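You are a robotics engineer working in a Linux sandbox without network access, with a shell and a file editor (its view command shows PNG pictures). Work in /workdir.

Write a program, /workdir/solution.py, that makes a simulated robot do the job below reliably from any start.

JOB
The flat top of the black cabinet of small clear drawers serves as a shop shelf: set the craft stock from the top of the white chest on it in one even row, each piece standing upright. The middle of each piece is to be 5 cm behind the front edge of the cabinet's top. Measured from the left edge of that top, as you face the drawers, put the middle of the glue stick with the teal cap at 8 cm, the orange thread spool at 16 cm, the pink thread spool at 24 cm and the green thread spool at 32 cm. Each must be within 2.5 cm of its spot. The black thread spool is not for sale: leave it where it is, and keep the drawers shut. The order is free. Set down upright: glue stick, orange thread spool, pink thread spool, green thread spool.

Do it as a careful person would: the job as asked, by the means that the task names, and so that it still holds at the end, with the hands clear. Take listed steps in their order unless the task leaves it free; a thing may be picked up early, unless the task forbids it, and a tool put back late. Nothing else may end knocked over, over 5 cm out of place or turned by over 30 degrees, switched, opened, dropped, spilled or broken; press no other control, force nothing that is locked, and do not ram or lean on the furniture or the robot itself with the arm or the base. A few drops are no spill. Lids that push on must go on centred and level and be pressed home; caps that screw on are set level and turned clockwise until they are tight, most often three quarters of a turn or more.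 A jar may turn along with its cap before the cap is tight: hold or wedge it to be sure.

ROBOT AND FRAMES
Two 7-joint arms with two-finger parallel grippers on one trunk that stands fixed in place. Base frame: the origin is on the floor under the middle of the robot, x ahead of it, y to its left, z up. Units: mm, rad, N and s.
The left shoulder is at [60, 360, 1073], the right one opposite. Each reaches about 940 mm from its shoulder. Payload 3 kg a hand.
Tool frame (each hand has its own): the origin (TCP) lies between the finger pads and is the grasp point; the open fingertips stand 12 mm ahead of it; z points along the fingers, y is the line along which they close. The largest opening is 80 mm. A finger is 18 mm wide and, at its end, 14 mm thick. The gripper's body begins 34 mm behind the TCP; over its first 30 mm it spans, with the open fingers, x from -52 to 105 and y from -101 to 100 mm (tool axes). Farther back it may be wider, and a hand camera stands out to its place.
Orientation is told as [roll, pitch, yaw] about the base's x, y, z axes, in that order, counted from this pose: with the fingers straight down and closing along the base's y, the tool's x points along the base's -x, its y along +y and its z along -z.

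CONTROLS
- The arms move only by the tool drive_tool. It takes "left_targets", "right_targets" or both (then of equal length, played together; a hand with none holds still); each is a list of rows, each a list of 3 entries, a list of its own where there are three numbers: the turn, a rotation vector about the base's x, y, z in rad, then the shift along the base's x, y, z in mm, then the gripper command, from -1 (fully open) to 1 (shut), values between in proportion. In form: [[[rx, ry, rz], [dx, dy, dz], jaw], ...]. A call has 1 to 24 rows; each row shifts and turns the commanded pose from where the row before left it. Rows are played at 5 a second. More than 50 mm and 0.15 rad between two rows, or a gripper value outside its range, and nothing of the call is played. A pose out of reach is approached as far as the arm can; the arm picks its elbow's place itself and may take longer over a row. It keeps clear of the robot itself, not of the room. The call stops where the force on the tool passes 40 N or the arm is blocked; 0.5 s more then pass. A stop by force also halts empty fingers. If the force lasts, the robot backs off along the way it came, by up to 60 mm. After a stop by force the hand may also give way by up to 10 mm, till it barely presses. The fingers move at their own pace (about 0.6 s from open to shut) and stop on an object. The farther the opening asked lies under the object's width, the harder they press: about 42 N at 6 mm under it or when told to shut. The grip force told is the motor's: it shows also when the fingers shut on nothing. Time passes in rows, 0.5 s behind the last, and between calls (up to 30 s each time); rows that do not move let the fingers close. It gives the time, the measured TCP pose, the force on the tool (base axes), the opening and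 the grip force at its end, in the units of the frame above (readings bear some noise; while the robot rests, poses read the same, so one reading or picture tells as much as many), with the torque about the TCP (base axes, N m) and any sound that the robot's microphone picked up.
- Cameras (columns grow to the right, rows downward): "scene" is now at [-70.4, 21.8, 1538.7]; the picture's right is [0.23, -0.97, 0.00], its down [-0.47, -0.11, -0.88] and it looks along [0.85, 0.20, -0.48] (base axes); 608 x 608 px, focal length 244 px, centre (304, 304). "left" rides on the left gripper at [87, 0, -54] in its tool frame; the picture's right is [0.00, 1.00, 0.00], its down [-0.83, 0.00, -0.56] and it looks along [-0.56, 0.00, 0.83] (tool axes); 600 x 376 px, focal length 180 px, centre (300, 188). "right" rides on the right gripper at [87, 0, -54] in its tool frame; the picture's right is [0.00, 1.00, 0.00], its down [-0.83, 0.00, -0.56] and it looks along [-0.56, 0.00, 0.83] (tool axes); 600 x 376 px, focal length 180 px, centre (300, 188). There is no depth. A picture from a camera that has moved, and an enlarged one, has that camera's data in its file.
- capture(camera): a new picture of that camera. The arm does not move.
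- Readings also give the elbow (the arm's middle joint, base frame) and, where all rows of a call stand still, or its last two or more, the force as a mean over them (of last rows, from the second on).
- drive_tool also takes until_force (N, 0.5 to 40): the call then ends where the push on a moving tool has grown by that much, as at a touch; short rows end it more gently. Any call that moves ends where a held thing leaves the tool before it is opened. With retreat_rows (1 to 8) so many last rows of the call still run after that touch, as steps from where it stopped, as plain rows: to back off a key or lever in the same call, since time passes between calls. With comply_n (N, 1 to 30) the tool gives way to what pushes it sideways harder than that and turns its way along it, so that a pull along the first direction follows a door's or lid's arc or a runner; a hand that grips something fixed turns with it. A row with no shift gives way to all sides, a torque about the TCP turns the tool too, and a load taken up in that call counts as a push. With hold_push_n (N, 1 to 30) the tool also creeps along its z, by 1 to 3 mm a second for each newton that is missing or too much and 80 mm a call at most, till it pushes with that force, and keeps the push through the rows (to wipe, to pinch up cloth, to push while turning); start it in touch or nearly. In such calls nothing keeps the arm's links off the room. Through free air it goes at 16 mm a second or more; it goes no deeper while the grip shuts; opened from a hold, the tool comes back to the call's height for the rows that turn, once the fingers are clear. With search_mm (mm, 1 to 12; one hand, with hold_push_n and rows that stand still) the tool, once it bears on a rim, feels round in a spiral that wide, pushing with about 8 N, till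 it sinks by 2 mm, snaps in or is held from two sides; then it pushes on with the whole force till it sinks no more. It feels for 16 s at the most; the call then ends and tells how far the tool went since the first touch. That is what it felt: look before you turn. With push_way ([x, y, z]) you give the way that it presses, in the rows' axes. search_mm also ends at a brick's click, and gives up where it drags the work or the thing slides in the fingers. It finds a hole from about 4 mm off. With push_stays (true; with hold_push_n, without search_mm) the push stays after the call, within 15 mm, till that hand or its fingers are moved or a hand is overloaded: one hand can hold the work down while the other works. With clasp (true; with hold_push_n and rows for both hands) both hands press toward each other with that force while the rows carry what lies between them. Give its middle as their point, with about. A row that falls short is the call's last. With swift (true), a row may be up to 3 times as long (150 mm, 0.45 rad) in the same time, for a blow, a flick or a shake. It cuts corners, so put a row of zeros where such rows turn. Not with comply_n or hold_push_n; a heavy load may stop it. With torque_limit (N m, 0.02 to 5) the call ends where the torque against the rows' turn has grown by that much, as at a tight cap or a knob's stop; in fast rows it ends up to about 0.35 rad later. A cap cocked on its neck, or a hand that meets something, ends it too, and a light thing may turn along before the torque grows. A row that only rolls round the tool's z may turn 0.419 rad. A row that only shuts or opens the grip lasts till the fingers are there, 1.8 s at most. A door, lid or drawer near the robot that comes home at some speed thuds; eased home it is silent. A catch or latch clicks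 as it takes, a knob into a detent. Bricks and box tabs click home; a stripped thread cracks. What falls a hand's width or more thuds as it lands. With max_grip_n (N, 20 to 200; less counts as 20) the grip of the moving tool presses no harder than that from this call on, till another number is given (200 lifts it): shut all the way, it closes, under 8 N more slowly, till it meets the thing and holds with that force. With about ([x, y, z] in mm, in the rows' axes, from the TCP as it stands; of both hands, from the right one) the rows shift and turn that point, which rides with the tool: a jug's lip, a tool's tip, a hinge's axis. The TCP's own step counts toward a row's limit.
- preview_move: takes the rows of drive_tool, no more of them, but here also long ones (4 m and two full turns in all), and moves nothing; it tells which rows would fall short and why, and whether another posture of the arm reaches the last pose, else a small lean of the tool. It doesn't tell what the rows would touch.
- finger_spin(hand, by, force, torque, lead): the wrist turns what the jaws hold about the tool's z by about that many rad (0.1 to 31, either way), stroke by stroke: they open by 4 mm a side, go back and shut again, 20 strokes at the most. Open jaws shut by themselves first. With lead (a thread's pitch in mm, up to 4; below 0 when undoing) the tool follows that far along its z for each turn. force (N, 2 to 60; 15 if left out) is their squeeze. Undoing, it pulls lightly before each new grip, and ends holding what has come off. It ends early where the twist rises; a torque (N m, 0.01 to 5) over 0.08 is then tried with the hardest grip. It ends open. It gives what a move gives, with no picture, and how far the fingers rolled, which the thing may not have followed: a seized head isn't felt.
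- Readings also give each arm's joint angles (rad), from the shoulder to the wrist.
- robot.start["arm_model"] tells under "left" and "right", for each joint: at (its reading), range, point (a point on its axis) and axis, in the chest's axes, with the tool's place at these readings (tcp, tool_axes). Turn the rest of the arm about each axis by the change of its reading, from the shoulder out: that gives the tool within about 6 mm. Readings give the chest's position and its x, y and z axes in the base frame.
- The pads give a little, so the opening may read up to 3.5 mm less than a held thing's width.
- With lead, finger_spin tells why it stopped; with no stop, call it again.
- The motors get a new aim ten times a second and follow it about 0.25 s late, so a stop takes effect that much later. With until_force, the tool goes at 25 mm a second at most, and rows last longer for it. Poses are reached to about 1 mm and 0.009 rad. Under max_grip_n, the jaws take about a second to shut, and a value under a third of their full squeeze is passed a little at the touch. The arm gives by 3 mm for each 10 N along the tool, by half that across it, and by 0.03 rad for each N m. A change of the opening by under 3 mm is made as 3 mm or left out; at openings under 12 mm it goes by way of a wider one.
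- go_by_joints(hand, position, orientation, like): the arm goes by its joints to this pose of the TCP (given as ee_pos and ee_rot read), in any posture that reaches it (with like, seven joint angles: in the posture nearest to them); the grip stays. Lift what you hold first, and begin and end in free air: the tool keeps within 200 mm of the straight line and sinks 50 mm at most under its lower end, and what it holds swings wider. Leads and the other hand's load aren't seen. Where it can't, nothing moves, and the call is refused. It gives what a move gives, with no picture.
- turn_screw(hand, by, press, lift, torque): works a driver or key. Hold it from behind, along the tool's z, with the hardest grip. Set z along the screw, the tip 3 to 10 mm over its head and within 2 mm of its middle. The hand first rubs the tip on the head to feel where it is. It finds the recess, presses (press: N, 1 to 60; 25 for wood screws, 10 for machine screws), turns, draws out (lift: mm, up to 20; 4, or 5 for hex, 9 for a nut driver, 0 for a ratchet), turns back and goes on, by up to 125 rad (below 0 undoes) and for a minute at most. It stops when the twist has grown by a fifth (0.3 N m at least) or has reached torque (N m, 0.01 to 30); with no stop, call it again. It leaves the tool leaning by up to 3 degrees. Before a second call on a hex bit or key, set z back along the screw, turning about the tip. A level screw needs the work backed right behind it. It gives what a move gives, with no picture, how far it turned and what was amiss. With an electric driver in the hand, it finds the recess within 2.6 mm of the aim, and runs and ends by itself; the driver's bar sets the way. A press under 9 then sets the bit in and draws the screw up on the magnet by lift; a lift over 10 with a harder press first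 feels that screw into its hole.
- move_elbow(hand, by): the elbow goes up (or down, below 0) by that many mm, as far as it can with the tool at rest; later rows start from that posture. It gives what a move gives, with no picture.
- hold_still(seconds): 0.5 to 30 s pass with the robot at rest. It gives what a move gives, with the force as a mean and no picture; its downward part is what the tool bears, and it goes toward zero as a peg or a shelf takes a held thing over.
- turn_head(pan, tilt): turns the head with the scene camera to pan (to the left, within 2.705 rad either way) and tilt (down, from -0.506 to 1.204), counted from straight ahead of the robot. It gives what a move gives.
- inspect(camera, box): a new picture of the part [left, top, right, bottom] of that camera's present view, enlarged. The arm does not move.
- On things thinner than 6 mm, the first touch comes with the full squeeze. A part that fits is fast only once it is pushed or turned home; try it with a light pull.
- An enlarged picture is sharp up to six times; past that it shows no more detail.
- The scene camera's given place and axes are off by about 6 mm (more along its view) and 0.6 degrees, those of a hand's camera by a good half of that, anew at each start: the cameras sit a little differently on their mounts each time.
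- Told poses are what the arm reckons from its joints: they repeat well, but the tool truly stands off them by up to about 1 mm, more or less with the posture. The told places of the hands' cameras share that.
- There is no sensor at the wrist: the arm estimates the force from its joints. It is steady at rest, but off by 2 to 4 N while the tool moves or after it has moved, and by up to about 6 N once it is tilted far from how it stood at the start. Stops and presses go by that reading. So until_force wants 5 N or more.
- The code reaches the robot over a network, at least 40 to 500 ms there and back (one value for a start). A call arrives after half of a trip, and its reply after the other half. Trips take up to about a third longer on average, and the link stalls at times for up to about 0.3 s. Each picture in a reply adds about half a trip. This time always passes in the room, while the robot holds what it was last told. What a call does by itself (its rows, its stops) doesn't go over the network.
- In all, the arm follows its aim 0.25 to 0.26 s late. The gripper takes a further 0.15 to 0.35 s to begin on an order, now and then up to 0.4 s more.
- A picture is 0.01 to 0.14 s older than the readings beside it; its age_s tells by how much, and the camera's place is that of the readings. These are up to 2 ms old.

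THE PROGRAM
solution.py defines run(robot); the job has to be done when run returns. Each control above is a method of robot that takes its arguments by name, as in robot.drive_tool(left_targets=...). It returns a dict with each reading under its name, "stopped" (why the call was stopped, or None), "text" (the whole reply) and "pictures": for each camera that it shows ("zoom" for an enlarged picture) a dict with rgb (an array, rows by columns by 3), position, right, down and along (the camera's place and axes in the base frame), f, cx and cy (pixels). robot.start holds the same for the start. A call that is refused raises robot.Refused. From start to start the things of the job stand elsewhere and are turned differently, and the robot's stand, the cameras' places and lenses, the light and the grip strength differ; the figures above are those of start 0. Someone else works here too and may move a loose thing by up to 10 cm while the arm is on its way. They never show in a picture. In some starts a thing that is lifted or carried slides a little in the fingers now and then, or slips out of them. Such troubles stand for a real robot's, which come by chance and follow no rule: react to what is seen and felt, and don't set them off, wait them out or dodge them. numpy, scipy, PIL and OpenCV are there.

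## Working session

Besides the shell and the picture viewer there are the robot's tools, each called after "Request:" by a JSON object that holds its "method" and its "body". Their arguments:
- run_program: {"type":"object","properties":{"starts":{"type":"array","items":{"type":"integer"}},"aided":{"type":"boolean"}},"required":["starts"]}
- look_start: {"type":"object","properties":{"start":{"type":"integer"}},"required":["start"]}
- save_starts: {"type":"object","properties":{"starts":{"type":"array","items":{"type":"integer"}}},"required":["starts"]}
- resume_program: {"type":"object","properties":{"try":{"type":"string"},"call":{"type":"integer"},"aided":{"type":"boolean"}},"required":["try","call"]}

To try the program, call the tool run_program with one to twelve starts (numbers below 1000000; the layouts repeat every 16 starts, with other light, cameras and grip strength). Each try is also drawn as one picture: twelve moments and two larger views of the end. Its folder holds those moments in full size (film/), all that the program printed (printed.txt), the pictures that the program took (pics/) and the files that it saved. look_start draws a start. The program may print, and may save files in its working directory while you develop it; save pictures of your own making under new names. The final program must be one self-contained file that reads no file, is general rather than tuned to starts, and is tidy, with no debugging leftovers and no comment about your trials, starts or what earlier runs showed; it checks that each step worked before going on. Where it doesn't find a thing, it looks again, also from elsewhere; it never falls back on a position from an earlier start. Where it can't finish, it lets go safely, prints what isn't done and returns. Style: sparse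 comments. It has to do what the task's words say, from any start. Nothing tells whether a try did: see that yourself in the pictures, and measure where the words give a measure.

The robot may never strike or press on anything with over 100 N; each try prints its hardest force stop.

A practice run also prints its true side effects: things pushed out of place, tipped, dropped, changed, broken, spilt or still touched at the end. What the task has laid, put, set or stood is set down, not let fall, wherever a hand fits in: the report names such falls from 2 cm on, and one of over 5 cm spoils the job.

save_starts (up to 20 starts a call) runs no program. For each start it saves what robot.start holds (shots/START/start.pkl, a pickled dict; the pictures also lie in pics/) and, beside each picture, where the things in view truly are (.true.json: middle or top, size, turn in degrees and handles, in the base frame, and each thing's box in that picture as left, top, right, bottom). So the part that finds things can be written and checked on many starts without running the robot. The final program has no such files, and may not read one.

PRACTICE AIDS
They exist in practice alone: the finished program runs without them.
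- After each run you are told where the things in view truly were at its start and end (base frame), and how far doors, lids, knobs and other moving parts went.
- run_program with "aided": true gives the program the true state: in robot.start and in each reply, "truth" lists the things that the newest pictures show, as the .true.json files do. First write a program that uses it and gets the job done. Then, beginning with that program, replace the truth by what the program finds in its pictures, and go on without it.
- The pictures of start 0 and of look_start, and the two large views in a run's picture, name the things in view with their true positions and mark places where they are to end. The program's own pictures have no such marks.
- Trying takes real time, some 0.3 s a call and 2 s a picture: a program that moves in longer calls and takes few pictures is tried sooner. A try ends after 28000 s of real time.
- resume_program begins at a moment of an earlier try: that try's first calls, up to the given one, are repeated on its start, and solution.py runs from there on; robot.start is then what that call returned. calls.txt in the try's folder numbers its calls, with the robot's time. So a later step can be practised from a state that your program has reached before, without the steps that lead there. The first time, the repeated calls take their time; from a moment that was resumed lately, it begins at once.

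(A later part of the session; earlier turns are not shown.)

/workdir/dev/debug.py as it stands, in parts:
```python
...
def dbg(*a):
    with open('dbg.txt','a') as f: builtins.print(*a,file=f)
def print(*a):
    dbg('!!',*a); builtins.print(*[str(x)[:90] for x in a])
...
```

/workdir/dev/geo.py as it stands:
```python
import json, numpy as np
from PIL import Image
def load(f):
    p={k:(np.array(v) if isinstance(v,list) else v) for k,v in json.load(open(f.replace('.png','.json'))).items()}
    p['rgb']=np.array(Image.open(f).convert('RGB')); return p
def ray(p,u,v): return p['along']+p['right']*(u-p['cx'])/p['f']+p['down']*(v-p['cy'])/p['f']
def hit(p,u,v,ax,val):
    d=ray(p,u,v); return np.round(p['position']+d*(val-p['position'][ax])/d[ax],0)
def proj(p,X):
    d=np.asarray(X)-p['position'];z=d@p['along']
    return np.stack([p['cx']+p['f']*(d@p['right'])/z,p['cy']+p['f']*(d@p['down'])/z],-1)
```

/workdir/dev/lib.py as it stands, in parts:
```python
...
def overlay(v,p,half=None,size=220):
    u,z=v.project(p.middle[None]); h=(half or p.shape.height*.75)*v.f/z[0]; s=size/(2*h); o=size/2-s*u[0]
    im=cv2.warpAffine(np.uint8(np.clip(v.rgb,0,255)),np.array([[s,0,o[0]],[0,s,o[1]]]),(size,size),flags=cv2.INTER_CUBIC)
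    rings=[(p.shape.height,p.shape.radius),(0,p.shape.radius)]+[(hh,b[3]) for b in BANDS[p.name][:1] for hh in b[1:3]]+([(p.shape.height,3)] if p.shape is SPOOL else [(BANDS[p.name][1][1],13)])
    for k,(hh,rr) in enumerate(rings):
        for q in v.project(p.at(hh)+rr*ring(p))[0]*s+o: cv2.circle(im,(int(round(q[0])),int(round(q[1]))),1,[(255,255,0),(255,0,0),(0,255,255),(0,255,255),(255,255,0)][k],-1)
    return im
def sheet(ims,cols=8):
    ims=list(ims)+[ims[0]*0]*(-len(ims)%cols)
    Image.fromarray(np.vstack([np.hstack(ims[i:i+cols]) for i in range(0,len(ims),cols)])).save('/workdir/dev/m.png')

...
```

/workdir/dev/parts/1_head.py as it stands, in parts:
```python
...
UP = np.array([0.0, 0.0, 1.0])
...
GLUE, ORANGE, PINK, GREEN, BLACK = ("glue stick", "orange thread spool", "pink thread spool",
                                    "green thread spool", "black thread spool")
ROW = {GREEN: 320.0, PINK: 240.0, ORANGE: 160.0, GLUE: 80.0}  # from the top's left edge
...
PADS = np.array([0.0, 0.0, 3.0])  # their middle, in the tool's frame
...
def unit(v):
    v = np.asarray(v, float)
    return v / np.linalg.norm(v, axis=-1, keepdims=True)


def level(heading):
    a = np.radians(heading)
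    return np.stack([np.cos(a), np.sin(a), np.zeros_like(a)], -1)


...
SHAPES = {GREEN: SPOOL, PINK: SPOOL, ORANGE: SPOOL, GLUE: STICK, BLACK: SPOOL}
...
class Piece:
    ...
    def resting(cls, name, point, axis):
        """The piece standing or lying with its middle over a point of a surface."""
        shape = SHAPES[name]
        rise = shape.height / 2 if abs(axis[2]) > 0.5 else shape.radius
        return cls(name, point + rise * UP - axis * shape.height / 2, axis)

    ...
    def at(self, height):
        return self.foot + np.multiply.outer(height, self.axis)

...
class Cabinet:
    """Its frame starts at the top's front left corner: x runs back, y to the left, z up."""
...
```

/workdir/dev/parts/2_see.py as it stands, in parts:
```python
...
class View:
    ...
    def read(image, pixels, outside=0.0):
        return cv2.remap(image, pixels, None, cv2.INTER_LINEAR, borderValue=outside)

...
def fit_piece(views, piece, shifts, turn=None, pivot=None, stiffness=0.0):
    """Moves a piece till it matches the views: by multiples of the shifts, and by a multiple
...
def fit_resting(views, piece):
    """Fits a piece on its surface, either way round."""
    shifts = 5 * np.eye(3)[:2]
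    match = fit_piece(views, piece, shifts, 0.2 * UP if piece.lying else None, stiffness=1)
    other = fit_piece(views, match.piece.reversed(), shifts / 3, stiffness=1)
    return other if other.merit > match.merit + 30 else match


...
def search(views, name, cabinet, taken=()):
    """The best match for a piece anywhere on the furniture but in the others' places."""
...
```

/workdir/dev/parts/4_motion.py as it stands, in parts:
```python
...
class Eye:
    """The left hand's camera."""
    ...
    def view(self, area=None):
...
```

Request:
{"method": "run_program", "body": {"starts": [16,18], "aided": true}}

```text
start 16: the program crashed; ended at 165 s after 110 calls; force stops 0; side effects: thread spool tipped; thread spool was dropped, not set down; picture: runs/018_start16/film.png
truly, at the start (base frame, mm): glue stick middle [621.0, 410.0, 861.0], turned -90.0 degrees; button cabinet top top [908.0, 250.0, 1120.0], turned -90.0 degrees; thread spool middle [591.0, 336.0, 841.0], turned -106.0 degrees; thread spool middle [573.0, 175.0, 841.0], turned 176.0 degrees; thread spool middle [734.0, 119.0, 841.0], turned -27.0 degrees; knitting pattern book middle [875.0, 250.0, 1543.0], turned -90.0 degrees; pattern book front half middle [875.0, 250.0, 1549.0], turned to -0.0 degrees (shut 0.0, open 180.0)
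truly, at the end (base frame, mm): glue stick middle [621.0, 410.0, 861.0], turned -90.0 degrees; button cabinet top top [908.0, 250.0, 1120.0], turned -90.0 degrees; thread spool middle [591.0, 336.0, 841.0], turned -105.0 degrees; thread spool middle [669.0, 23.0, 834.0], turned 177.0 degrees; thread spool middle [734.0, 119.0, 841.0], turned -27.0 degrees; glue stick cap middle [621.0, 410.0, 900.0], turned -90.0 degrees; second second button cabinet drawer middle [903.0, 299.0, 995.0], slid to 0.0 (shut 0.0, open 125.0); top second button cabinet drawer middle [903.0, 299.0, 1068.0], slid to 0.0 (shut 0.0, open 125.0); second left button cabinet drawer middle [903.0, 396.0, 995.0], slid to 0.0 (shut 0.0, open 125.0); third second button cabinet drawer middle [903.0, 299.0, 922.0], slid to 0.0 (shut 0.0, open 125.0); top left button cabinet drawer middle [903.0, 396.0, 1068.0], slid to 0.0 (shut 0.0, open 125.0); second third button cabinet drawer middle [903.0, 202.0, 995.0], slid to 0.0 (shut 0.0, open 125.0); third left button cabinet drawer middle [903.0, 396.0, 922.0], slid to 0.0 (shut 0.0, open 125.0); top third button cabinet drawer middle [903.0, 202.0, 1068.0], slid to 0.0 (shut 0.0, open 125.0); third third button cabinet drawer middle [903.0, 202.0, 922.0], slid to 0.0 (shut 0.0, open 125.0); bottom second button cabinet drawer middle [903.0, 299.0, 849.0], slid to 0.0 (shut 0.0, open 125.0)
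truly, parts that move: pattern book front half turns from 0 (shut) to 180 (open) degrees: -0 at the start, -0 to -0 on the way, -0 at the end; top second button cabinet drawer slides from 0 (shut) to 125 (open) mm: 0 at the start, 0 to 0 on the way, 0 at the end; top third button cabinet drawer slides from 0 (shut) to 125 (open) mm: 0 at the start, 0 to 0 on the way, 0 at the end; top left button cabinet drawer slides from 0 (shut) to 125 (open) mm: 0 at the start, 0 to 0 on the way, 0 at the end; top right button cabinet drawer slides from 0 (shut) to 125 (open) mm: 0 at the start, 0 to 0 on the way, 0 at the end; second second button cabinet drawer slides from 0 (shut) to 125 (open) mm: 0 at the start, 0 to 0 on the way, 0 at the end; second third button cabinet drawer slides from 0 (shut) to 125 (open) mm: 0 at the start, 0 to 0 on the way, 0 at the end; second left button cabinet drawer slides from 0 (shut) to 125 (open) mm: 0 at the start, 0 to 0 on the way, 0 at the end
oran flat w16.2: d270 [3.2 0.6 8.5 1. ] w16.2 F26.0; d4620 [5.2 0.1 8.5 0. ] w16.0 F26.2; kept
glue stick no way
pink roll w16.0: stopped in row 8 (left hand): the arm was blocked (forearm on something outside)
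Traceback (most recent call last):
  File "solution.py", line 1293, in run
    if mode=='roll': rows([np.radians(-85),0,0],[0,0,0],16); rolled=True
                     ~~~~^^^^^^^^^^^^^^^^^^^^^^^^^^^^^^^^^^
  File "solution.py", line 1281, in rows
    if h.readings['stopped']: raise Trouble(h.readings['stopped'])
                              ^^^^^^^^^^^^^^^^^^^^^^^^^^^^^^^^^^^^
<run_path>.Trouble: stopped in row 8 (left hand): the arm was blocked (forearm on something outside); the commanded pose is now the measured one

During handling of the above exception, another exception occurred:

Traceback (most recent call last):
  File "solution.py", line 1308, in run
    h.go(shifted(h.pose,[0,0,60]),cab.home())
    ~~~~^^^^^^^^^^^^^^^^^^^^^^^^^^^^^^^^^^^^^
  File "solution.py", line 875, in go
    stopped = self.play(np.array(poses))
  File "solution.py", line 1239, in g
    r=f(self,*a,**k); return r
  File "solution.py", line 860, in play
    self.readings = self.robot.drive_tool(left_targets=rows, **options)
                    ~~~~~~~~~~~~~~~~~~~~~^^^^^^^^^^^^^^^^^^^^^^^^^^^^^^
Refused: row 1 steps farther than a row can; nothing moved

start 18: the program ran to its end; ended at 267 s after 172 calls; force stops 0; side effects: none; picture: runs/018_start18/film.png
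truly, at the start (base frame, mm): glue stick middle [601.0, 360.0, 861.0], turned -90.0 degrees; button cabinet top top [908.0, 200.0, 1120.0], turned -90.0 degrees; thread spool middle [574.0, 270.0, 841.0], turned -103.0 degrees; thread spool middle [681.0, 82.0, 841.0], turned 77.0 degrees; thread spool middle [644.0, 33.0, 841.0], turned 0.0 degrees; part-used ball of yarn middle [820.0, -10.0, 1561.0], turned 50.0 degrees; right window sash middle [142.0, 652.0, 1540.0], turned to 0.0 degrees (shut 0.0, open 80.0); part-used ball of yarn middle [880.0, -80.0, 1565.0], turned -20.0 degrees
truly, at the end (base frame, mm): glue stick middle [601.0, 360.0, 861.0], turned -90.0 degrees; button cabinet top top [908.0, 200.0, 1120.0], turned -90.0 degrees; thread spool middle [573.0, 271.0, 841.0], turned -105.0 degrees; thread spool middle [681.0, 82.0, 841.0], turned 77.0 degrees; thread spool middle [642.0, 32.0, 841.0], turned 6.0 degrees; top second button cabinet drawer middle [903.0, 249.0, 1068.0], slid to 0.0 (shut 0.0, open 125.0); top third button cabinet drawer middle [903.0, 152.0, 1068.0], slid to 0.0 (shut 0.0, open 125.0); top left button cabinet drawer middle [903.0, 346.0, 1068.0], slid to 0.0 (shut 0.0, open 125.0); second second button cabinet drawer middle [903.0, 249.0, 995.0], slid to 0.0 (shut 0.0, open 125.0); second third button cabinet drawer middle [903.0, 152.0, 995.0], slid to 0.0 (shut 0.0, open 125.0); glue stick cap middle [601.0, 360.0, 900.0], turned -90.0 degrees; top right button cabinet drawer middle [903.0, 55.0, 1068.0], slid to 0.0 (shut 0.0, open 125.0); second left button cabinet drawer middle [903.0, 346.0, 995.0], slid to 0.0 (shut 0.0, open 125.0); second right button cabinet drawer middle [903.0, 55.0, 995.0], slid to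 0.0 (shut 0.0, open 125.0); third second button cabinet drawer middle [903.0, 249.0, 922.0], slid to 0.0 (shut 0.0, open 125.0); third third button cabinet drawer middle [903.0, 152.0, 922.0], slid to 0.0 (shut 0.0, open 125.0)
truly, parts that move: right window sash turns from 0 (shut) to 80 (open) degrees: 0 at the start, 0 to 0 on the way, 0 at the end; pattern book front half turns from 0 (shut) to 180 (open) degrees: -0 at the start, -0 to -0 on the way, -0 at the end; top second button cabinet drawer slides from 0 (shut) to 125 (open) mm: 0 at the start, 0 to 0 on the way, 0 at the end; top third button cabinet drawer slides from 0 (shut) to 125 (open) mm: 0 at the start, 0 to 0 on the way, 0 at the end; top left button cabinet drawer slides from 0 (shut) to 125 (open) mm: 0 at the start, 0 to 0 on the way, 0 at the end; second second button cabinet drawer slides from 0 (shut) to 125 (open) mm: 0 at the start, 0 to 0 on the way, 0 at the end; top right button cabinet drawer slides from 0 (shut) to 125 (open) mm: 0 at the start, 0 to 0 on the way, 0 at the end; second third button cabinet drawer slides from 0 (shut) to 125 (open) mm: 0 at the start, 0 to 0 on the way, 0 at the end
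oran flat w16.2: d270 [1.2 1.2 8.4 1. ] w16.2 F28.8; d420 [1.2 0.3 9.4 0. ] w16.6 F0.1; kept
glue stick no way
pink thread spool no way
gree flat w16.2: d270 [-0.4 -0.2  9.1  0. ] w16.2 F29.4; kept
```

```bash
cd /workdir && grep -v "touch" runs/011_start22/dbg.txt | cut -c1-175 | sed 's/held dmid.*ang/ang/' | head -70
```

```text
cabinet [ 873.1  398.4 1115.2] 0.6 mount [ 93.3  -0.6 -60. ]
cabinet [ 879.3  399.9 1117.7] 0.3 mount [ 93.3  -0.6 -60. ]
survey gre [784.1  83.5 839.2] [  0.   0. 100.] | pin [712.9 163.5 839.2] [  0.   0. 100.] | ora [777.3 247.2 839.2] [  0.   0. 100.] | glu [672.  361.  863.2] [  0.   0. 100.
move green thread spool room 14 13 [782.5  81.9 843.7  50.   45. ] [ 929.    80.8 1143.7   50.   -15. ] t32
  look#4 t42 [783.  83. 964.  50.  45.] w52.0 gre [781.9  86.2 839.2] [  0.   0. 100.] true [781.0, 84.0, 841.0] tilt 0 intool [-93.8  -1.8  78.7]
  look#5 t45 [780.  83. 904.  50.  45.] w52.0 gre [780.6  83.7 839.2] [  0.   0. 100.] true [781.0, 84.0, 841.0] tilt 0 intool [-47.5  -0.4  41.5]
  look#6 t49 [779.  83. 843.  50.  45.] w52.0 gre [781.3  84.8 839.2] [  0.   0. 100.] true [781.0, 84.0, 841.0] tilt 0 intool [-0.5  0.4  2.8]
  look#7 t62 [ 819.   81. 1188.   50.  -15.] w16.0 gre [ 821.8   80.1 1183.7] [  3.  -0. 100.] ang 2 true [821.0, 80.0, 1186.0] tilt 0 intool [-0.3 
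  look#8 t65 [ 929.   81. 1166.   50.  -15.] w16.0 gre [ 931.3   80.6 1162.1] [  4.  -1. 100.] ang 2 true [931.0, 80.0, 1164.0] tilt 0 intool [-0.3 
  look#9 t69 [ 928.   80. 1143.   50.  -15.] w16.0 gre [ 930.2   79.7 1139.2] [  7.  -1. 100.] ang 4 true [931.0, 79.0, 1142.0] tilt 0 intool [0.8 0
  look#10 t74 [ 885.   93. 1182.   50.  -15.] w51.9 gre [ 931.4   79.  1139.2] [  0.   0. 100.] true [931.0, 79.0, 1141.0] tilt 0 intool [-0.3  1.9 62.8]
move pink thread spool room 14 14 [710.8 163.5 843.9  45.    0. ] [ 928.7  160.8 1143.9   45.   -15. ] t77
  look#11 t80 [711. 163. 964.  45.  -0.] w51.9 pin [712.1 164.  839.2] [  0.   0. 100.] true [711.0, 164.0, 841.0] tilt 0 intool [-86.7  -0.4  86.7]
  look#12 t83 [710. 165. 904.  45.   0.] w51.9 pin [710.9 163.9 839.2] [  0.   0. 100.] true [711.0, 164.0, 841.0] tilt 0 intool [-44.5   0.6  45.3]
  look#13 t86 [709. 163. 844.  45.  -0.] w51.9 pin [710.7 163.7 839.2] [  0.   0. 100.] true [711.0, 164.0, 841.0] tilt 0 intool [-0.3 -0.7  3.5]
  look#14 t98 [ 819.  160. 1189.   45.  -15.] w16.0 pin [ 820.2  159.9 1184.2] [  5.  -2. 100.] ang 3 true [821.0, 159.0, 1187.0] tilt 1 intool [0.1
  look#15 t100 [ 928.  160. 1165.   45.  -15.] w16.0 pin [ 929.   159.4 1160.3] [  8.  -2. 100.] ang 5 true [931.0, 159.0, 1164.0] tilt 0 intool [1.
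  look#16 t105 [ 929.  161. 1143.   45.  -15.] w16.0 pin [ 929.4  161.1 1138.5] [  9.  -3. 100.] ang 6 true [931.0, 160.0, 1142.0] tilt 0 intool [0.
  look#17 t109 [ 888.  172. 1186.   45.  -15.] w51.9 pin [ 931.8  160.8 1139.2] [  0.   0. 100.] true [931.0, 160.0, 1141.0] tilt 0 intool [ 0.   0.4 63.6]
move orange thread spool room 14 14 [775.3 246.6 843.9  45.   15. ] [ 928.1  240.5 1143.9   45.    -7.5] t112
  look#18 t116 [775. 247. 964.  45.  15.] w51.9 ora [776.2 247.2 839.2] [  0.   0. 100.] true [775.0, 246.0, 841.0] tilt 0 intool [-86.8   0.8  86.6]
!! the glue stick has moved
move orange thread spool room 14 14 [774.2 246.6 843.9  45.   15. ] [ 928.1  240.5 1143.9   45.    -7.5] t120
  look#19 t123 [774. 246. 964.  45.  15.] w51.9 ora [776.2 246.7 839.2] [  0.   0. 100.] true [775.0, 246.0, 841.0] tilt 0 intool [-86.4   0.4  87.5]
  look#20 t125 [775. 246. 904.  45.  15.] w51.9 ora [776.2 246.5 839.2] [  0.   0. 100.] true [775.0, 246.0, 841.0] tilt 0 intool [-44.4   0.4  44.5]
  look#21 t129 [774. 247. 843.  45.  15.] w51.9 ora [774.9 245.9 839.2] [  0.   0. 100.] true [775.0, 246.0, 841.0] tilt 0 intool [-1.3  1.3  2.1]
  look#22 t141 [ 818.  239. 1189.   45.   -7.] w16.0 ora [ 820.1  239.3 1186.8] [11. -2. 99.] ang 6 true [821.0, 239.0, 1186.0] tilt 1 intool [-0.1 
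  look#23 t144 [ 929.  241. 1166.   45.   -8.] w16.0 ora [ 928.1  241.6 1163.7] [21. -3. 98.] ang 12 true [931.0, 241.0, 1164.0] tilt 0 intool [0.1 
!! the orange thread spool slid in the fingers
  look#24 t149 [ 819.  240. 1187.   60.   -0.] w16.0 ora [ 819.   239.5 1184.8] [ -4.  -0. 100.] ang 0 true [822.0, 240.0, 1186.0] tilt 15 intool [ 
  look#25 t152 [ 928.  240. 1165.   60.    0.] w16.0 ora [ 928.4  240.  1162.4] [ -5.   0. 100.] ang 0 true [932.0, 240.0, 1163.0] tilt 15 intool [0
  look#26 t156 [ 929.  240. 1145.   60.   -0.] w16.0 ora [ 928.8  239.7 1143.6] [ -4.   0. 100.] ang 0 true [933.0, 240.0, 1144.0] tilt 15 intool [ 
  look#27 t161 [ 877.  240. 1172.   60.    0.] w51.9 ora [ 942.   238.9 1139.2] [  0.   0. 100.] true [941.0, 239.0, 1141.0] tilt 0 intool [ 5.2  1.3 70.5]
!! the orange thread spool has moved
move glue stick room 6 18 [611.4 386.6 835.5 -30.   15.7] [ 924.1  320.2 1173.2   60.     0. ] t164
  look#28 t168 [612. 386. 955. -30.  16.] w51.9 glu [618.3 296.3 829.9] [72. 69.  0.] true [672.0, 360.0, 861.0] tilt 0 intool [91.3 41.8 56.1]
!! the glue stick has moved
move glue stick room 6 18 [625.5 303.2 835.5 -30.   43.6] [ 924.1  320.2 1173.2   60.     0. ] t173
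  look#29 t176 [626. 303. 956. -30.  44.] w51.9 glu [612.6 308.  829.9] [69. 72.  0.] true [672.0, 360.0, 861.0] tilt 0 intool [110.1  -9.4  45.6]
!! the glue stick has moved
move glue stick room 6 18 [619.5 315.3 835.5 -30.   46.4] [ 924.1  320.2 1173.2   60.     0. ] t181
  look#30 t185 [620. 315. 956. -30.  46.] w51.9 glu [625.2 312.7 829.9] [68. 73.  0.] true [672.0, 360.0, 861.0] tilt 0 intool [106.6   6.9  47.9]
!! the glue stick has moved
move glue stick room 6 18 [631.9 320.  835.5 -30.   47.3] [ 924.1  320.2 1173.2   60.     0. ] t190
  look#31 t193 [632. 320. 956. -30.  47.] w51.9 glu [628.9 308.1 829.9] [67. 74.  0.] true [672.0, 360.0, 861.0] tilt 0 intool [96.1  2.4 54.5]
  look#32 t196 [636. 315. 895. -30.  47.] w51.9 glu [674.  363.2 863.2] [  0.   0. 100.] true [672.0, 360.0, 861.0] tilt 0 intool [66.7 -4.1  0.6]
!! the glue stick has moved
move glue stick room 18 18 [671.8 361.9 873.2  60.   30. ] [ 927.1  320.2 1173.2   60.     0. ] t201
  look#33 t204 [672. 362. 993.  60.  30.] w51.9 glu [672.6 361.4 863.2] [  0.   0. 100.] true [672.0, 360.0, 861.0] tilt 0 intool [-114.9    1.3   65.7]
  look#34 t207 [670. 360. 933.  60.  31.] w51.9 glu [672.5 360.6 863.2] [  0.   0. 100.] true [672.0, 360.0, 861.0] tilt 0 intool [-61.9   0.9  37. ]
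  look#35 t209 [671. 360. 874.  60.  30.] w51.9 glu [671.5 360.  863.2] [  0.   0. 100.] true [672.0, 360.0, 861.0] tilt 0 intool [-10.6   0.3   7.5]
  look#36 t221 [ 817.  320. 1218.   60.   -0.] w24.0 glu [ 819.   319.2 1211.4] [ -3.   0. 100.] ang 2 true [818.0, 319.0, 1206.0] tilt 0 intool [-9
  look#37 t224 [ 926.  320. 1196.   60.   -0.] w24.0 glu [ 929.5  319.8 1192.3] [ -6.   0. 100.] ang 3 true [928.0, 320.0, 1184.0] tilt 0 intool [-9
  look#38 t229 [ 928.  321. 1173.   60.    0.] w24.0 glu [ 930.6  320.2 1169.3] [ -5.   0. 100.] ang 3 true [929.0, 320.0, 1162.0] tilt 0 intool [-9
!! the green thread spool has moved
  look#39 t235 [ 818.  321. 1213.   55.   -0.] w24.0 glu [ 821.   320.2 1206.7] [  4.   0. 100.] ang 1 true [819.0, 320.0, 1201.0] tilt 5 intool [-9
!! the green thread spool has moved
  look#40 t238 [ 819.  320. 1214.   55.    0.] w24.0 glu [ 820.1  319.5 1208. ] [  7.  -0. 100.] ang 2 true [819.0, 319.0, 1202.0] tilt 5 intool [-1
  look#41 t240 [ 928.  320. 1192.   55.   -0.] w24.0 glu [ 929.1  319.4 1188.2] [  8.  -0. 100.] ang 2 true [929.0, 320.0, 1180.0] tilt 5 intool [-9
  look#42 t245 [ 929.  320. 1174.   55.   -0.] w24.0 glu [ 932.   320.  1169.7] [  3.   0. 100.] ang 0 true [930.0, 320.0, 1162.0] tilt 5 intool [-9
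  look#43 t249 [ 881.  321. 1205.   55.    0.] w52.0 glu [ 925.1  321.2 1163.2] [  0.   0. 100.] true [923.0, 321.0, 1161.0] tilt 0 intool [-11.7  -0.1  59.5]
move none t253
survey gre [ 935.4   77.6 1139.2] [  0.   0. 100.] | pin [ 934.4  160.4 1139.2] [  0.   0. 100.] | ora [ 943.8  240.  1139.2] [  0.   0. 100.] | glu [ 925.4  323.4 1163.2] [  
move none t267
```

```bash
cd /workdir && cat dev/data.py | head -30; ls runs/011_start22/pics | head -12; ls runs/011_start22/pics | wc -l; python3 - <<'EOF'
import json
L=json.load(open('/workdir/runs/011_start22/log.json')); print(len(L)); print([l['n'] for l in L]); print(L[18])
EOF
cat dev/lay.py | head -30
```

```text
import sys,glob,json; sys.path.insert(0,'dev')
from geo import *
RUNS=['runs/005_start0']+[f'runs/006_start{s}' for s in (1,2,3,4,5,6,8,10,13,15)]
def shots(run):
    L=json.load(open(run+'/log.json')); F=[f for f in sorted(glob.glob(run+'/pics/*.png')) if '/000_' not in f]
    for l,f in zip(L,F): l['file']=f
    return L
import cv2
def crop(p,X,half,size=200):
    u,v=proj(p,X); z=(np.array(X)-p['position'])@p['along']; h=half*p['f']/z
    s=size/(2*h); M=np.array([[s,0,size/2-s*(u-.5)],[0,s,size/2-s*(v-.5)]])
    return cv2.warpAffine(p['rgb'],M,(size,size),flags=cv2.INTER_CUBIC)
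000_left.json
000_left.png
000_right.json
000_right.png
000_scene.json
000_scene.png
002_scene.json
002_scene.png
004_left.json
004_left.png
005_left.json
005_left.png
118
47
[3, 5, 7, 9, 10, 11, 12, 13, 14, 15, 16, 17, 18, 19, 20, 21, 22, 23, 24, 25, 26, 27, 28, 29, 30, 31, 32, 33, 34, 35, 36, 37, 38, 39, 40, 41, 42, 43, 44, 45, 46, 47, 48, 49, 51, 53, 55]
{'n': 24, 'pose': [775.1, 247.0, 963.6, 44.919977161727296, 15.021831409002175], 'pos': [775.1, 247.0, 963.6], 'axes': [[0.6836372488082624, 0.25918681307995484, 0.682247981284904], [0.18449464387124068, -0.965826169833622, 0.1820481695797563], [0.7061174395415357, 0.0014161885369466665, -0.708093324347387]], 'width': 51.9, 'mount': [93.2861824250129, -0.6282298123550154, -59.96306350166413], 'white': [1.055289626121521, 0.9986138939857483, 0.9418579339981079], 'corner': [879.2533166895108, 399.90943814234885, 1117.7302753885901], 'yaw': 0.34753008067476604, 'truth': [{'name': 'glue stick', 'centre': [672.0, 360.0, 861.0], 'size': [25.0, 25.0, 83.0], 'yaw': -90.0, 'tilt': 0, 'foot_top_z': [820.0, 903.0]}, {'name': 'thread spool', 'centre': [775.0, 246.0, 841.0], 'size': [28.0, 28.0, 43.0], 'yaw': -152.0, 'tilt': 0, 'foot_top_z': [820.0, 863.0]}, {'name': 'thread spool', 'centre': [931.0, 160.0, 1141.0], 'size': [28.0, 28.0, 43.0], 'yaw': 87.0, 'tilt': 0, 'foot_top_z': [1120.0, 1163.0]}, {'name': 'thread spool', 'centre': [931.0, 79.0, 1141.0], 'size': [28.0, 28.0, 43.0], 'yaw': 68.0, 'tilt': 0, 'foot_top_z': [1120.0, 1163.0]}], 'clock': 115.8}
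import numpy as np
L={0:((908,250),(621,410),(591,336),(573,175),(734,119)),
1:((908,200),(614,360),(724,328),(665,141),(691,30)),
2:((908,200),(601,360),(574,270),(681,82),(644,33)),
3:((908,250),(585,410),(624,269),(597,177),(648,79)),
4:((908,250),(684,410),(709,357),(647,189),(675,116)),
5:((908,200),(667,360),(717,322),(681,168),(589,55)),
6:((958,200),(672,360),(775,246),(711,164),(781,84)),
7:((908,200),(615,360),(578,230),(599,92),(676,69)),
8:((958,250),(722,410),(736,346),(627,166),(833,88)),
9:((908,200),(585,360),(666,272),(597,79),(742,39)),
10:((908,200),(648,327),(719,295),(680,111),(600,58)),
11:((908,200),(697,360),(578,308),(602,104),(719,83)),
12:((908,200),(648,333),(617,244),(615,125),(585,34)),
13:((908,200),(614,360),(703,230),(686,111),(770,88)),
14:((908,250),(616,410),(705,313),(657,160),(747,113)),
15:((908,200),(591,360),(668,275),(681,122),(652,38))}
NAMES=["glue stick","orange thread spool","pink thread spool","green thread spool"]
```

```bash
cd /workdir && cat >> dev/lib.py <<'EOF'

# ---- logs of the debug layer
class FakeHand:
    def __init__(s,l): s.position=np.array(l['pos']); s.axes=np.array(l['axes']); s.width=l['width']; s.pose=np.array(l['pose'])
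def logs(run):
    L=json.load(open(f'/workdir/runs/{run}/log.json'))
    F=[f for f in sorted(glob.glob(f'/workdir/runs/{run}/pics/*.png'),key=lambda f:int(f.split('/')[-1].split('_')[0])) if '/000_' not in f]
    for k,l in enumerate(L): l['file']=F[l['n']] if l['n']<len(F) else None; l['run']=run; l['k']=k
    return [l for l in L if l['file']]
def eye_of(l):
    e=Eye(FakeHand(l),Cabinet(np.array(l['corner']),l['yaw'])); e.mount=np.array(l['mount']); e.white=np.array(l['white'])
    e.picture=lambda area=None: load(l['file']); return e
def cab_of(l): return Cabinet(np.array(l['corner']),l['yaw'])
EOF
cat > dev/t1.py <<'EOF'
exec(open('/workdir/dev/lib.py').read())
L=logs('011_start22'); ims=[]
for k in (18,28,29,30,31,32):
    l=L[k]; v=eye_of(l).view(); p=Piece(GLUE,np.array([672,360,l['corner'][2]-300]))
    m=fit_resting([v],p); s=search([v],GLUE,cab_of(l))
    print(k,m.piece.middle,m.piece.axis,round(m.found),round(m.possible),'|',s.piece.middle,s.piece.axis,round(s.found),round(s.possible))
    ims+=[overlay(v,m.piece,size=300),overlay(v,s.piece,size=300)]
sheet(ims,4)
EOF
python3 dev/t1.py
```

```text
18 [671.5 360.3 863.2] [0. 0. 1.] 63 81 | [601.8 383.9 829.9] [1.  0.3 0. ] 188 259
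28 [672.1 359.4 863.2] [0. 0. 1.] 1133 1445 | [618.3 296.3 829.9] [0.7 0.7 0. ] 1365 1482
29 [670.1 360.1 863.2] [0. 0. 1.] 1434 1582 | [670.1 360.1 863.2] [0. 0. 1.] 1442 1591
30 [670.7 359.1 863.2] [0. 0. 1.] 1418 1561 | [670.7 359.1 863.2] [0. 0. 1.] 1420 1563
31 [670.7 359.8 863.2] [0. 0. 1.] 1304 1517 | [670.7 359.8 863.2] [0. 0. 1.] 1307 1520
32 [670.7 359.8 863.2] [0. 0. 1.] 896 1113 | [674.  363.2 863.2] [0. 0. 1.] 635 1084
```

View /workdir/dev/m.png

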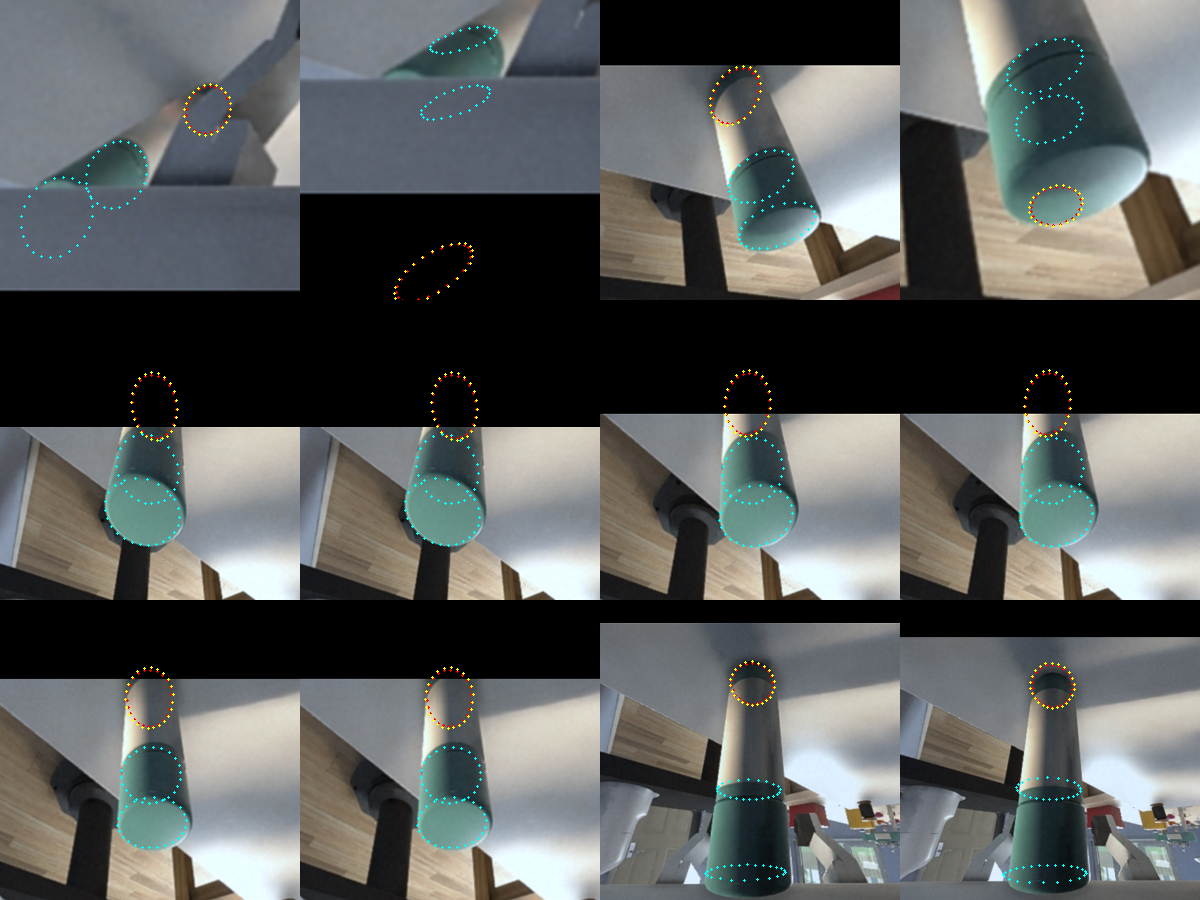

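```bash
cd /workdir && cat > dev/t1.py <<'EOF'
exec(open('/workdir/dev/lib.py').read())
L=logs('011_start16'); ims=[]
for l in L[28:42]:
    if abs(l['pose'][3]-24)<1 or l['k']==35:
        v=eye_of(l).view(); p=Piece.resting(ORANGE,np.array([540.3,11.9,l['corner'][2]-300]),unit([-.85,-.53,0]))
        m=fit_resting([v],p); print(l['k'],m.piece.middle,round(m.found),round(m.possible))
        ims.append(overlay(v,p,half=70,size=240))
ims=ims[:5]
from PIL import Image
k=0
for run in ('011_start22','011_start24','011_start20'):
  for l in logs(run):
    if 12<l['width']<20 and k<15:
        t=min(l['truth'],key=lambda t:np.linalg.norm(np.array(t['centre'])-l['pos']))
        if t['tilt']>2 or l['pose'][2]<1150: continue
        v=eye_of(l).view(); p=Piece(GREEN,np.array(t['centre'])-21.5*UP); k+=1
        ims.append(overlay(v,p,half=30,size=240))
sheet(ims,5)
EOF
python3 dev/t1.py
```

```text
30 [539.   29.1 831.6] -48 1352
31 [539.6  10.  831.6] 284 491
35 [536.9   0.8 831.6] 104 1245
36 [539.   30.1 831.6] -51 1358
37 [539.3   9.5 831.6] 279 520
```

View /workdir/dev/m.png

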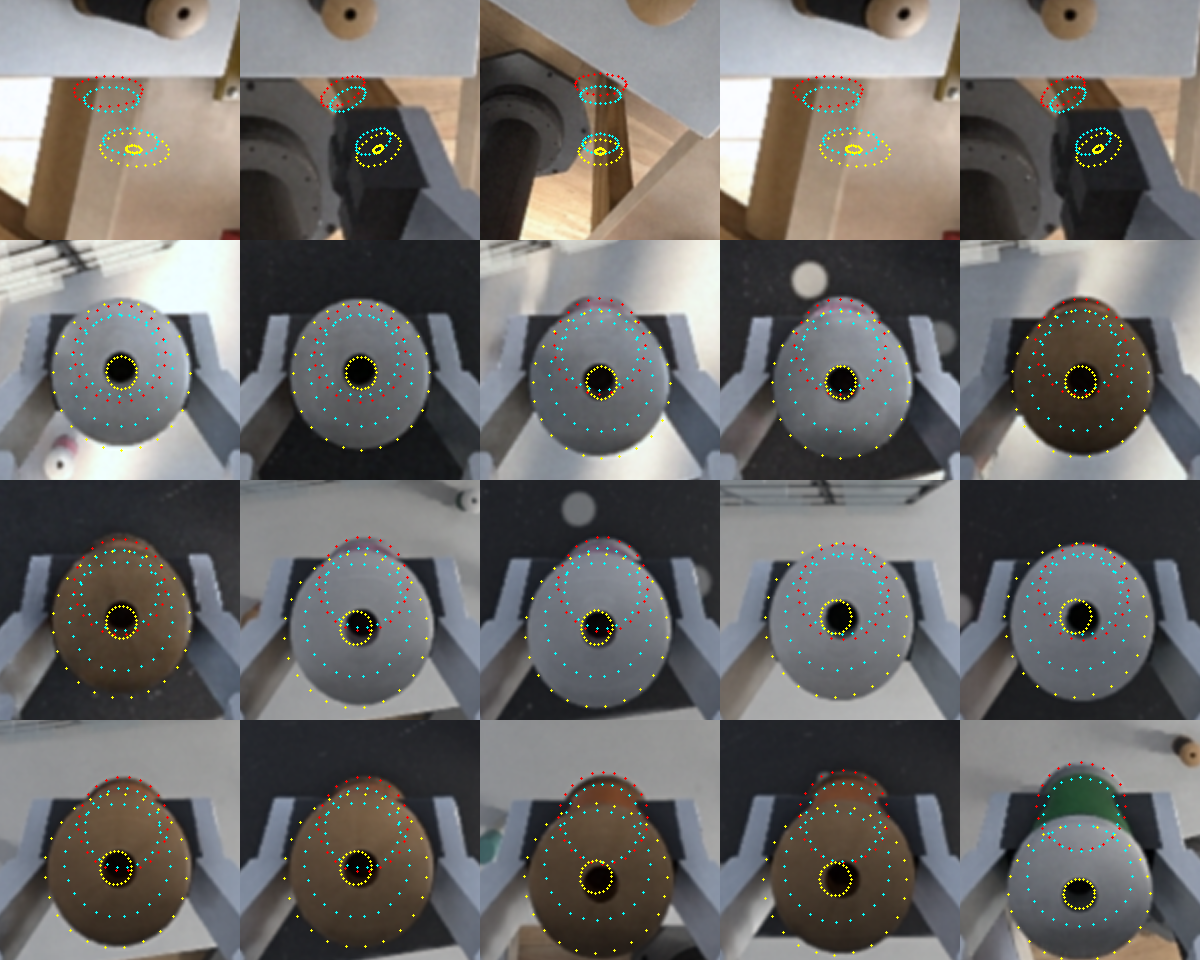

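```bash
cd /workdir && cat > dev/t2.py <<'EOF'
exec(open('/workdir/dev/lib.py').read())
import re
from multiprocessing import Pool
def cases(run):
    names={}
    for line in open(f'/workdir/runs/{run}/dbg.txt'):
        m=re.match(r'  look#(\d+) .*w[\d.]+ (\w\w\w) .*held',line)
        if m: names[int(m[1])]=[n for n in SHAPES if n.startswith(m[2])][0]
    for l in logs(run):
        if l['k'] in names and l['truth']:
            t=min(l['truth'],key=lambda t:np.linalg.norm(np.array(t['centre'])-l['pos']))
            if t['tilt']<2: yield l,names[l['k']],t
def one(c):
    l,n,t=c; v=eye_of(l).view(); pos,A=np.array(l['pos']),np.array(l['axes'])
    true=Piece(n,np.array(t['centre'])-(41.5 if n==GLUE else 21.5)*UP); out=[]
    for st,rs in ((12,.2),(12,.12),(6,.08)):
        for ang,dx in ((0,0),(-25,4),(25,-4),(-12,-8),(12,8)):
            R=Rotation.from_rotvec(np.radians(ang*(1 if n!=GLUE else .4))*A[:,1]); piv=true.at(35 if n!=GLUE else 54)
            p=Piece(n,piv+R.apply(true.foot-piv)+dx*level(l['pose'][4]),R.apply(UP))
            k=rs/.2
            # the cost of the turn is raised by scaling the spread
            m=fit_piece([v],p,A.T*[[5],[.7],[5]],rs*A[:,1],pos+A@PADS,stiffness=st)
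            e=np.degrees(np.arcsin(m.piece.axis@level(l['pose'][4])))
            out.append((e,np.linalg.norm((m.piece.foot-true.foot)[:2]),m.share))
    return n,out
if __name__=='__main__':
    C=[c for r in sorted(glob.glob('/workdir/runs/011_*')) for c in cases(r.split('/')[-1])][::2]
    R=Pool(8).map(one,C)
    for n in ROW:
        a=np.array([o for m,o in R if m==n]); print(n,len(a))
        for i in range(3):
            b=a[:,5*i:5*i+5]; print('  ang mean',b[...,0].mean(0),'max',np.abs(b[...,0]).max(0),'foot max',b[...,1].max(0),'share min',np.round(b[...,2].min(0)*100))
EOF
nproc; OMP_NUM_THREADS=1 python3 dev/t2.py
```

```text
2
green thread spool 9
  ang mean [ 2.7 12.6 -3.6 13.1 -3.7] max [ 5.1 17.   7.2 18.   7.6] foot max [ 2.4 11.7  6.7 13.4  6.9] share min [97. 98. 95. 98. 95.]
  ang mean [ 1.3 19.5 -6.2 12.3 -4.5] max [ 2.7 21.2  9.2 15.3  8. ] foot max [ 1.8 15.3  8.2 11.4  7.4] share min [96. 98. 85. 98. 94.]
  ang mean [ 1.2 21.5 -7.3 11.1 -4.2] max [ 2.5 23.  10.  13.6  7.6] foot max [ 1.6 17.3  8.9 10.5  7.1] share min [96. 98. 79. 98. 95.]
pink thread spool 11
  ang mean [ 3.9 17.2 -2.1 17.7 -2.3] max [ 8.1 18.8  3.5 19.8  4. ] foot max [ 3.5 12.5  3.6 14.3  4.5] share min [98. 98. 96. 98. 96.]
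  ang mean [ 1.9 20.6 -5.6 15.1 -3.4] max [ 3.1 21.7  6.3 16.   4.8] foot max [ 2.4 14.9  5.9 11.8  5.2] share min [97. 98. 85. 98. 94.]
  ang mean [ 2.1 21.8 -6.7 13.6 -3.2] max [ 3.1 23.2  7.5 14.5  4.4] foot max [ 2.5 16.3  7.7 10.8  4.9] share min [98. 98. 84. 98. 94.]
orange thread spool 9
  ang mean [ 3.5 12.7 -1.2 14.3 -1.2] max [ 6.8 15.5  3.4 21.   3. ] foot max [ 4.3 10.5  3.1 15.8  3.4] share min [88. 84. 87. 89. 88.]
  ang mean [ 2.2 18.  -4.6 12.1 -3.3] max [ 3.4 22.3  5.9 14.7  4.5] foot max [ 2.1 15.5  4.6 10.3  4. ] share min [88. 88. 83. 90. 83.]
  ang mean [ 2.2 19.6 -5.9 10.1 -3.2] max [ 3.5 22.   8.3 14.1  4.4] foot max [ 2.2 15.5  6.1  9.9  3.8] share min [88. 88. 82. 88. 84.]
glue stick 10
  ang mean [-0.1 -0.2 -0.2  5.3 -9.3] max [ 4.   3.2  4.5  7.5 13.6] foot max [ 6.2  4.9  6.9 12.1 19.6] share min [95. 95. 95. 96. 95.]
  ang mean [-0.7  1.  -2.   5.6 -5.8] max [ 3.2  3.8  4.5  7.  10.6] foot max [ 4.3  5.9  6.2 11.1 16.5] share min [95. 95. 95. 94. 95.]
  ang mean [-0.6  4.1 -5.   4.5 -6.1] max [ 3.1  6.9 10.7  7.3 10.9] foot max [ 4.1 11.2 16.2 11.8 16.5] share min [95. 96. 96. 95. 95.]
```

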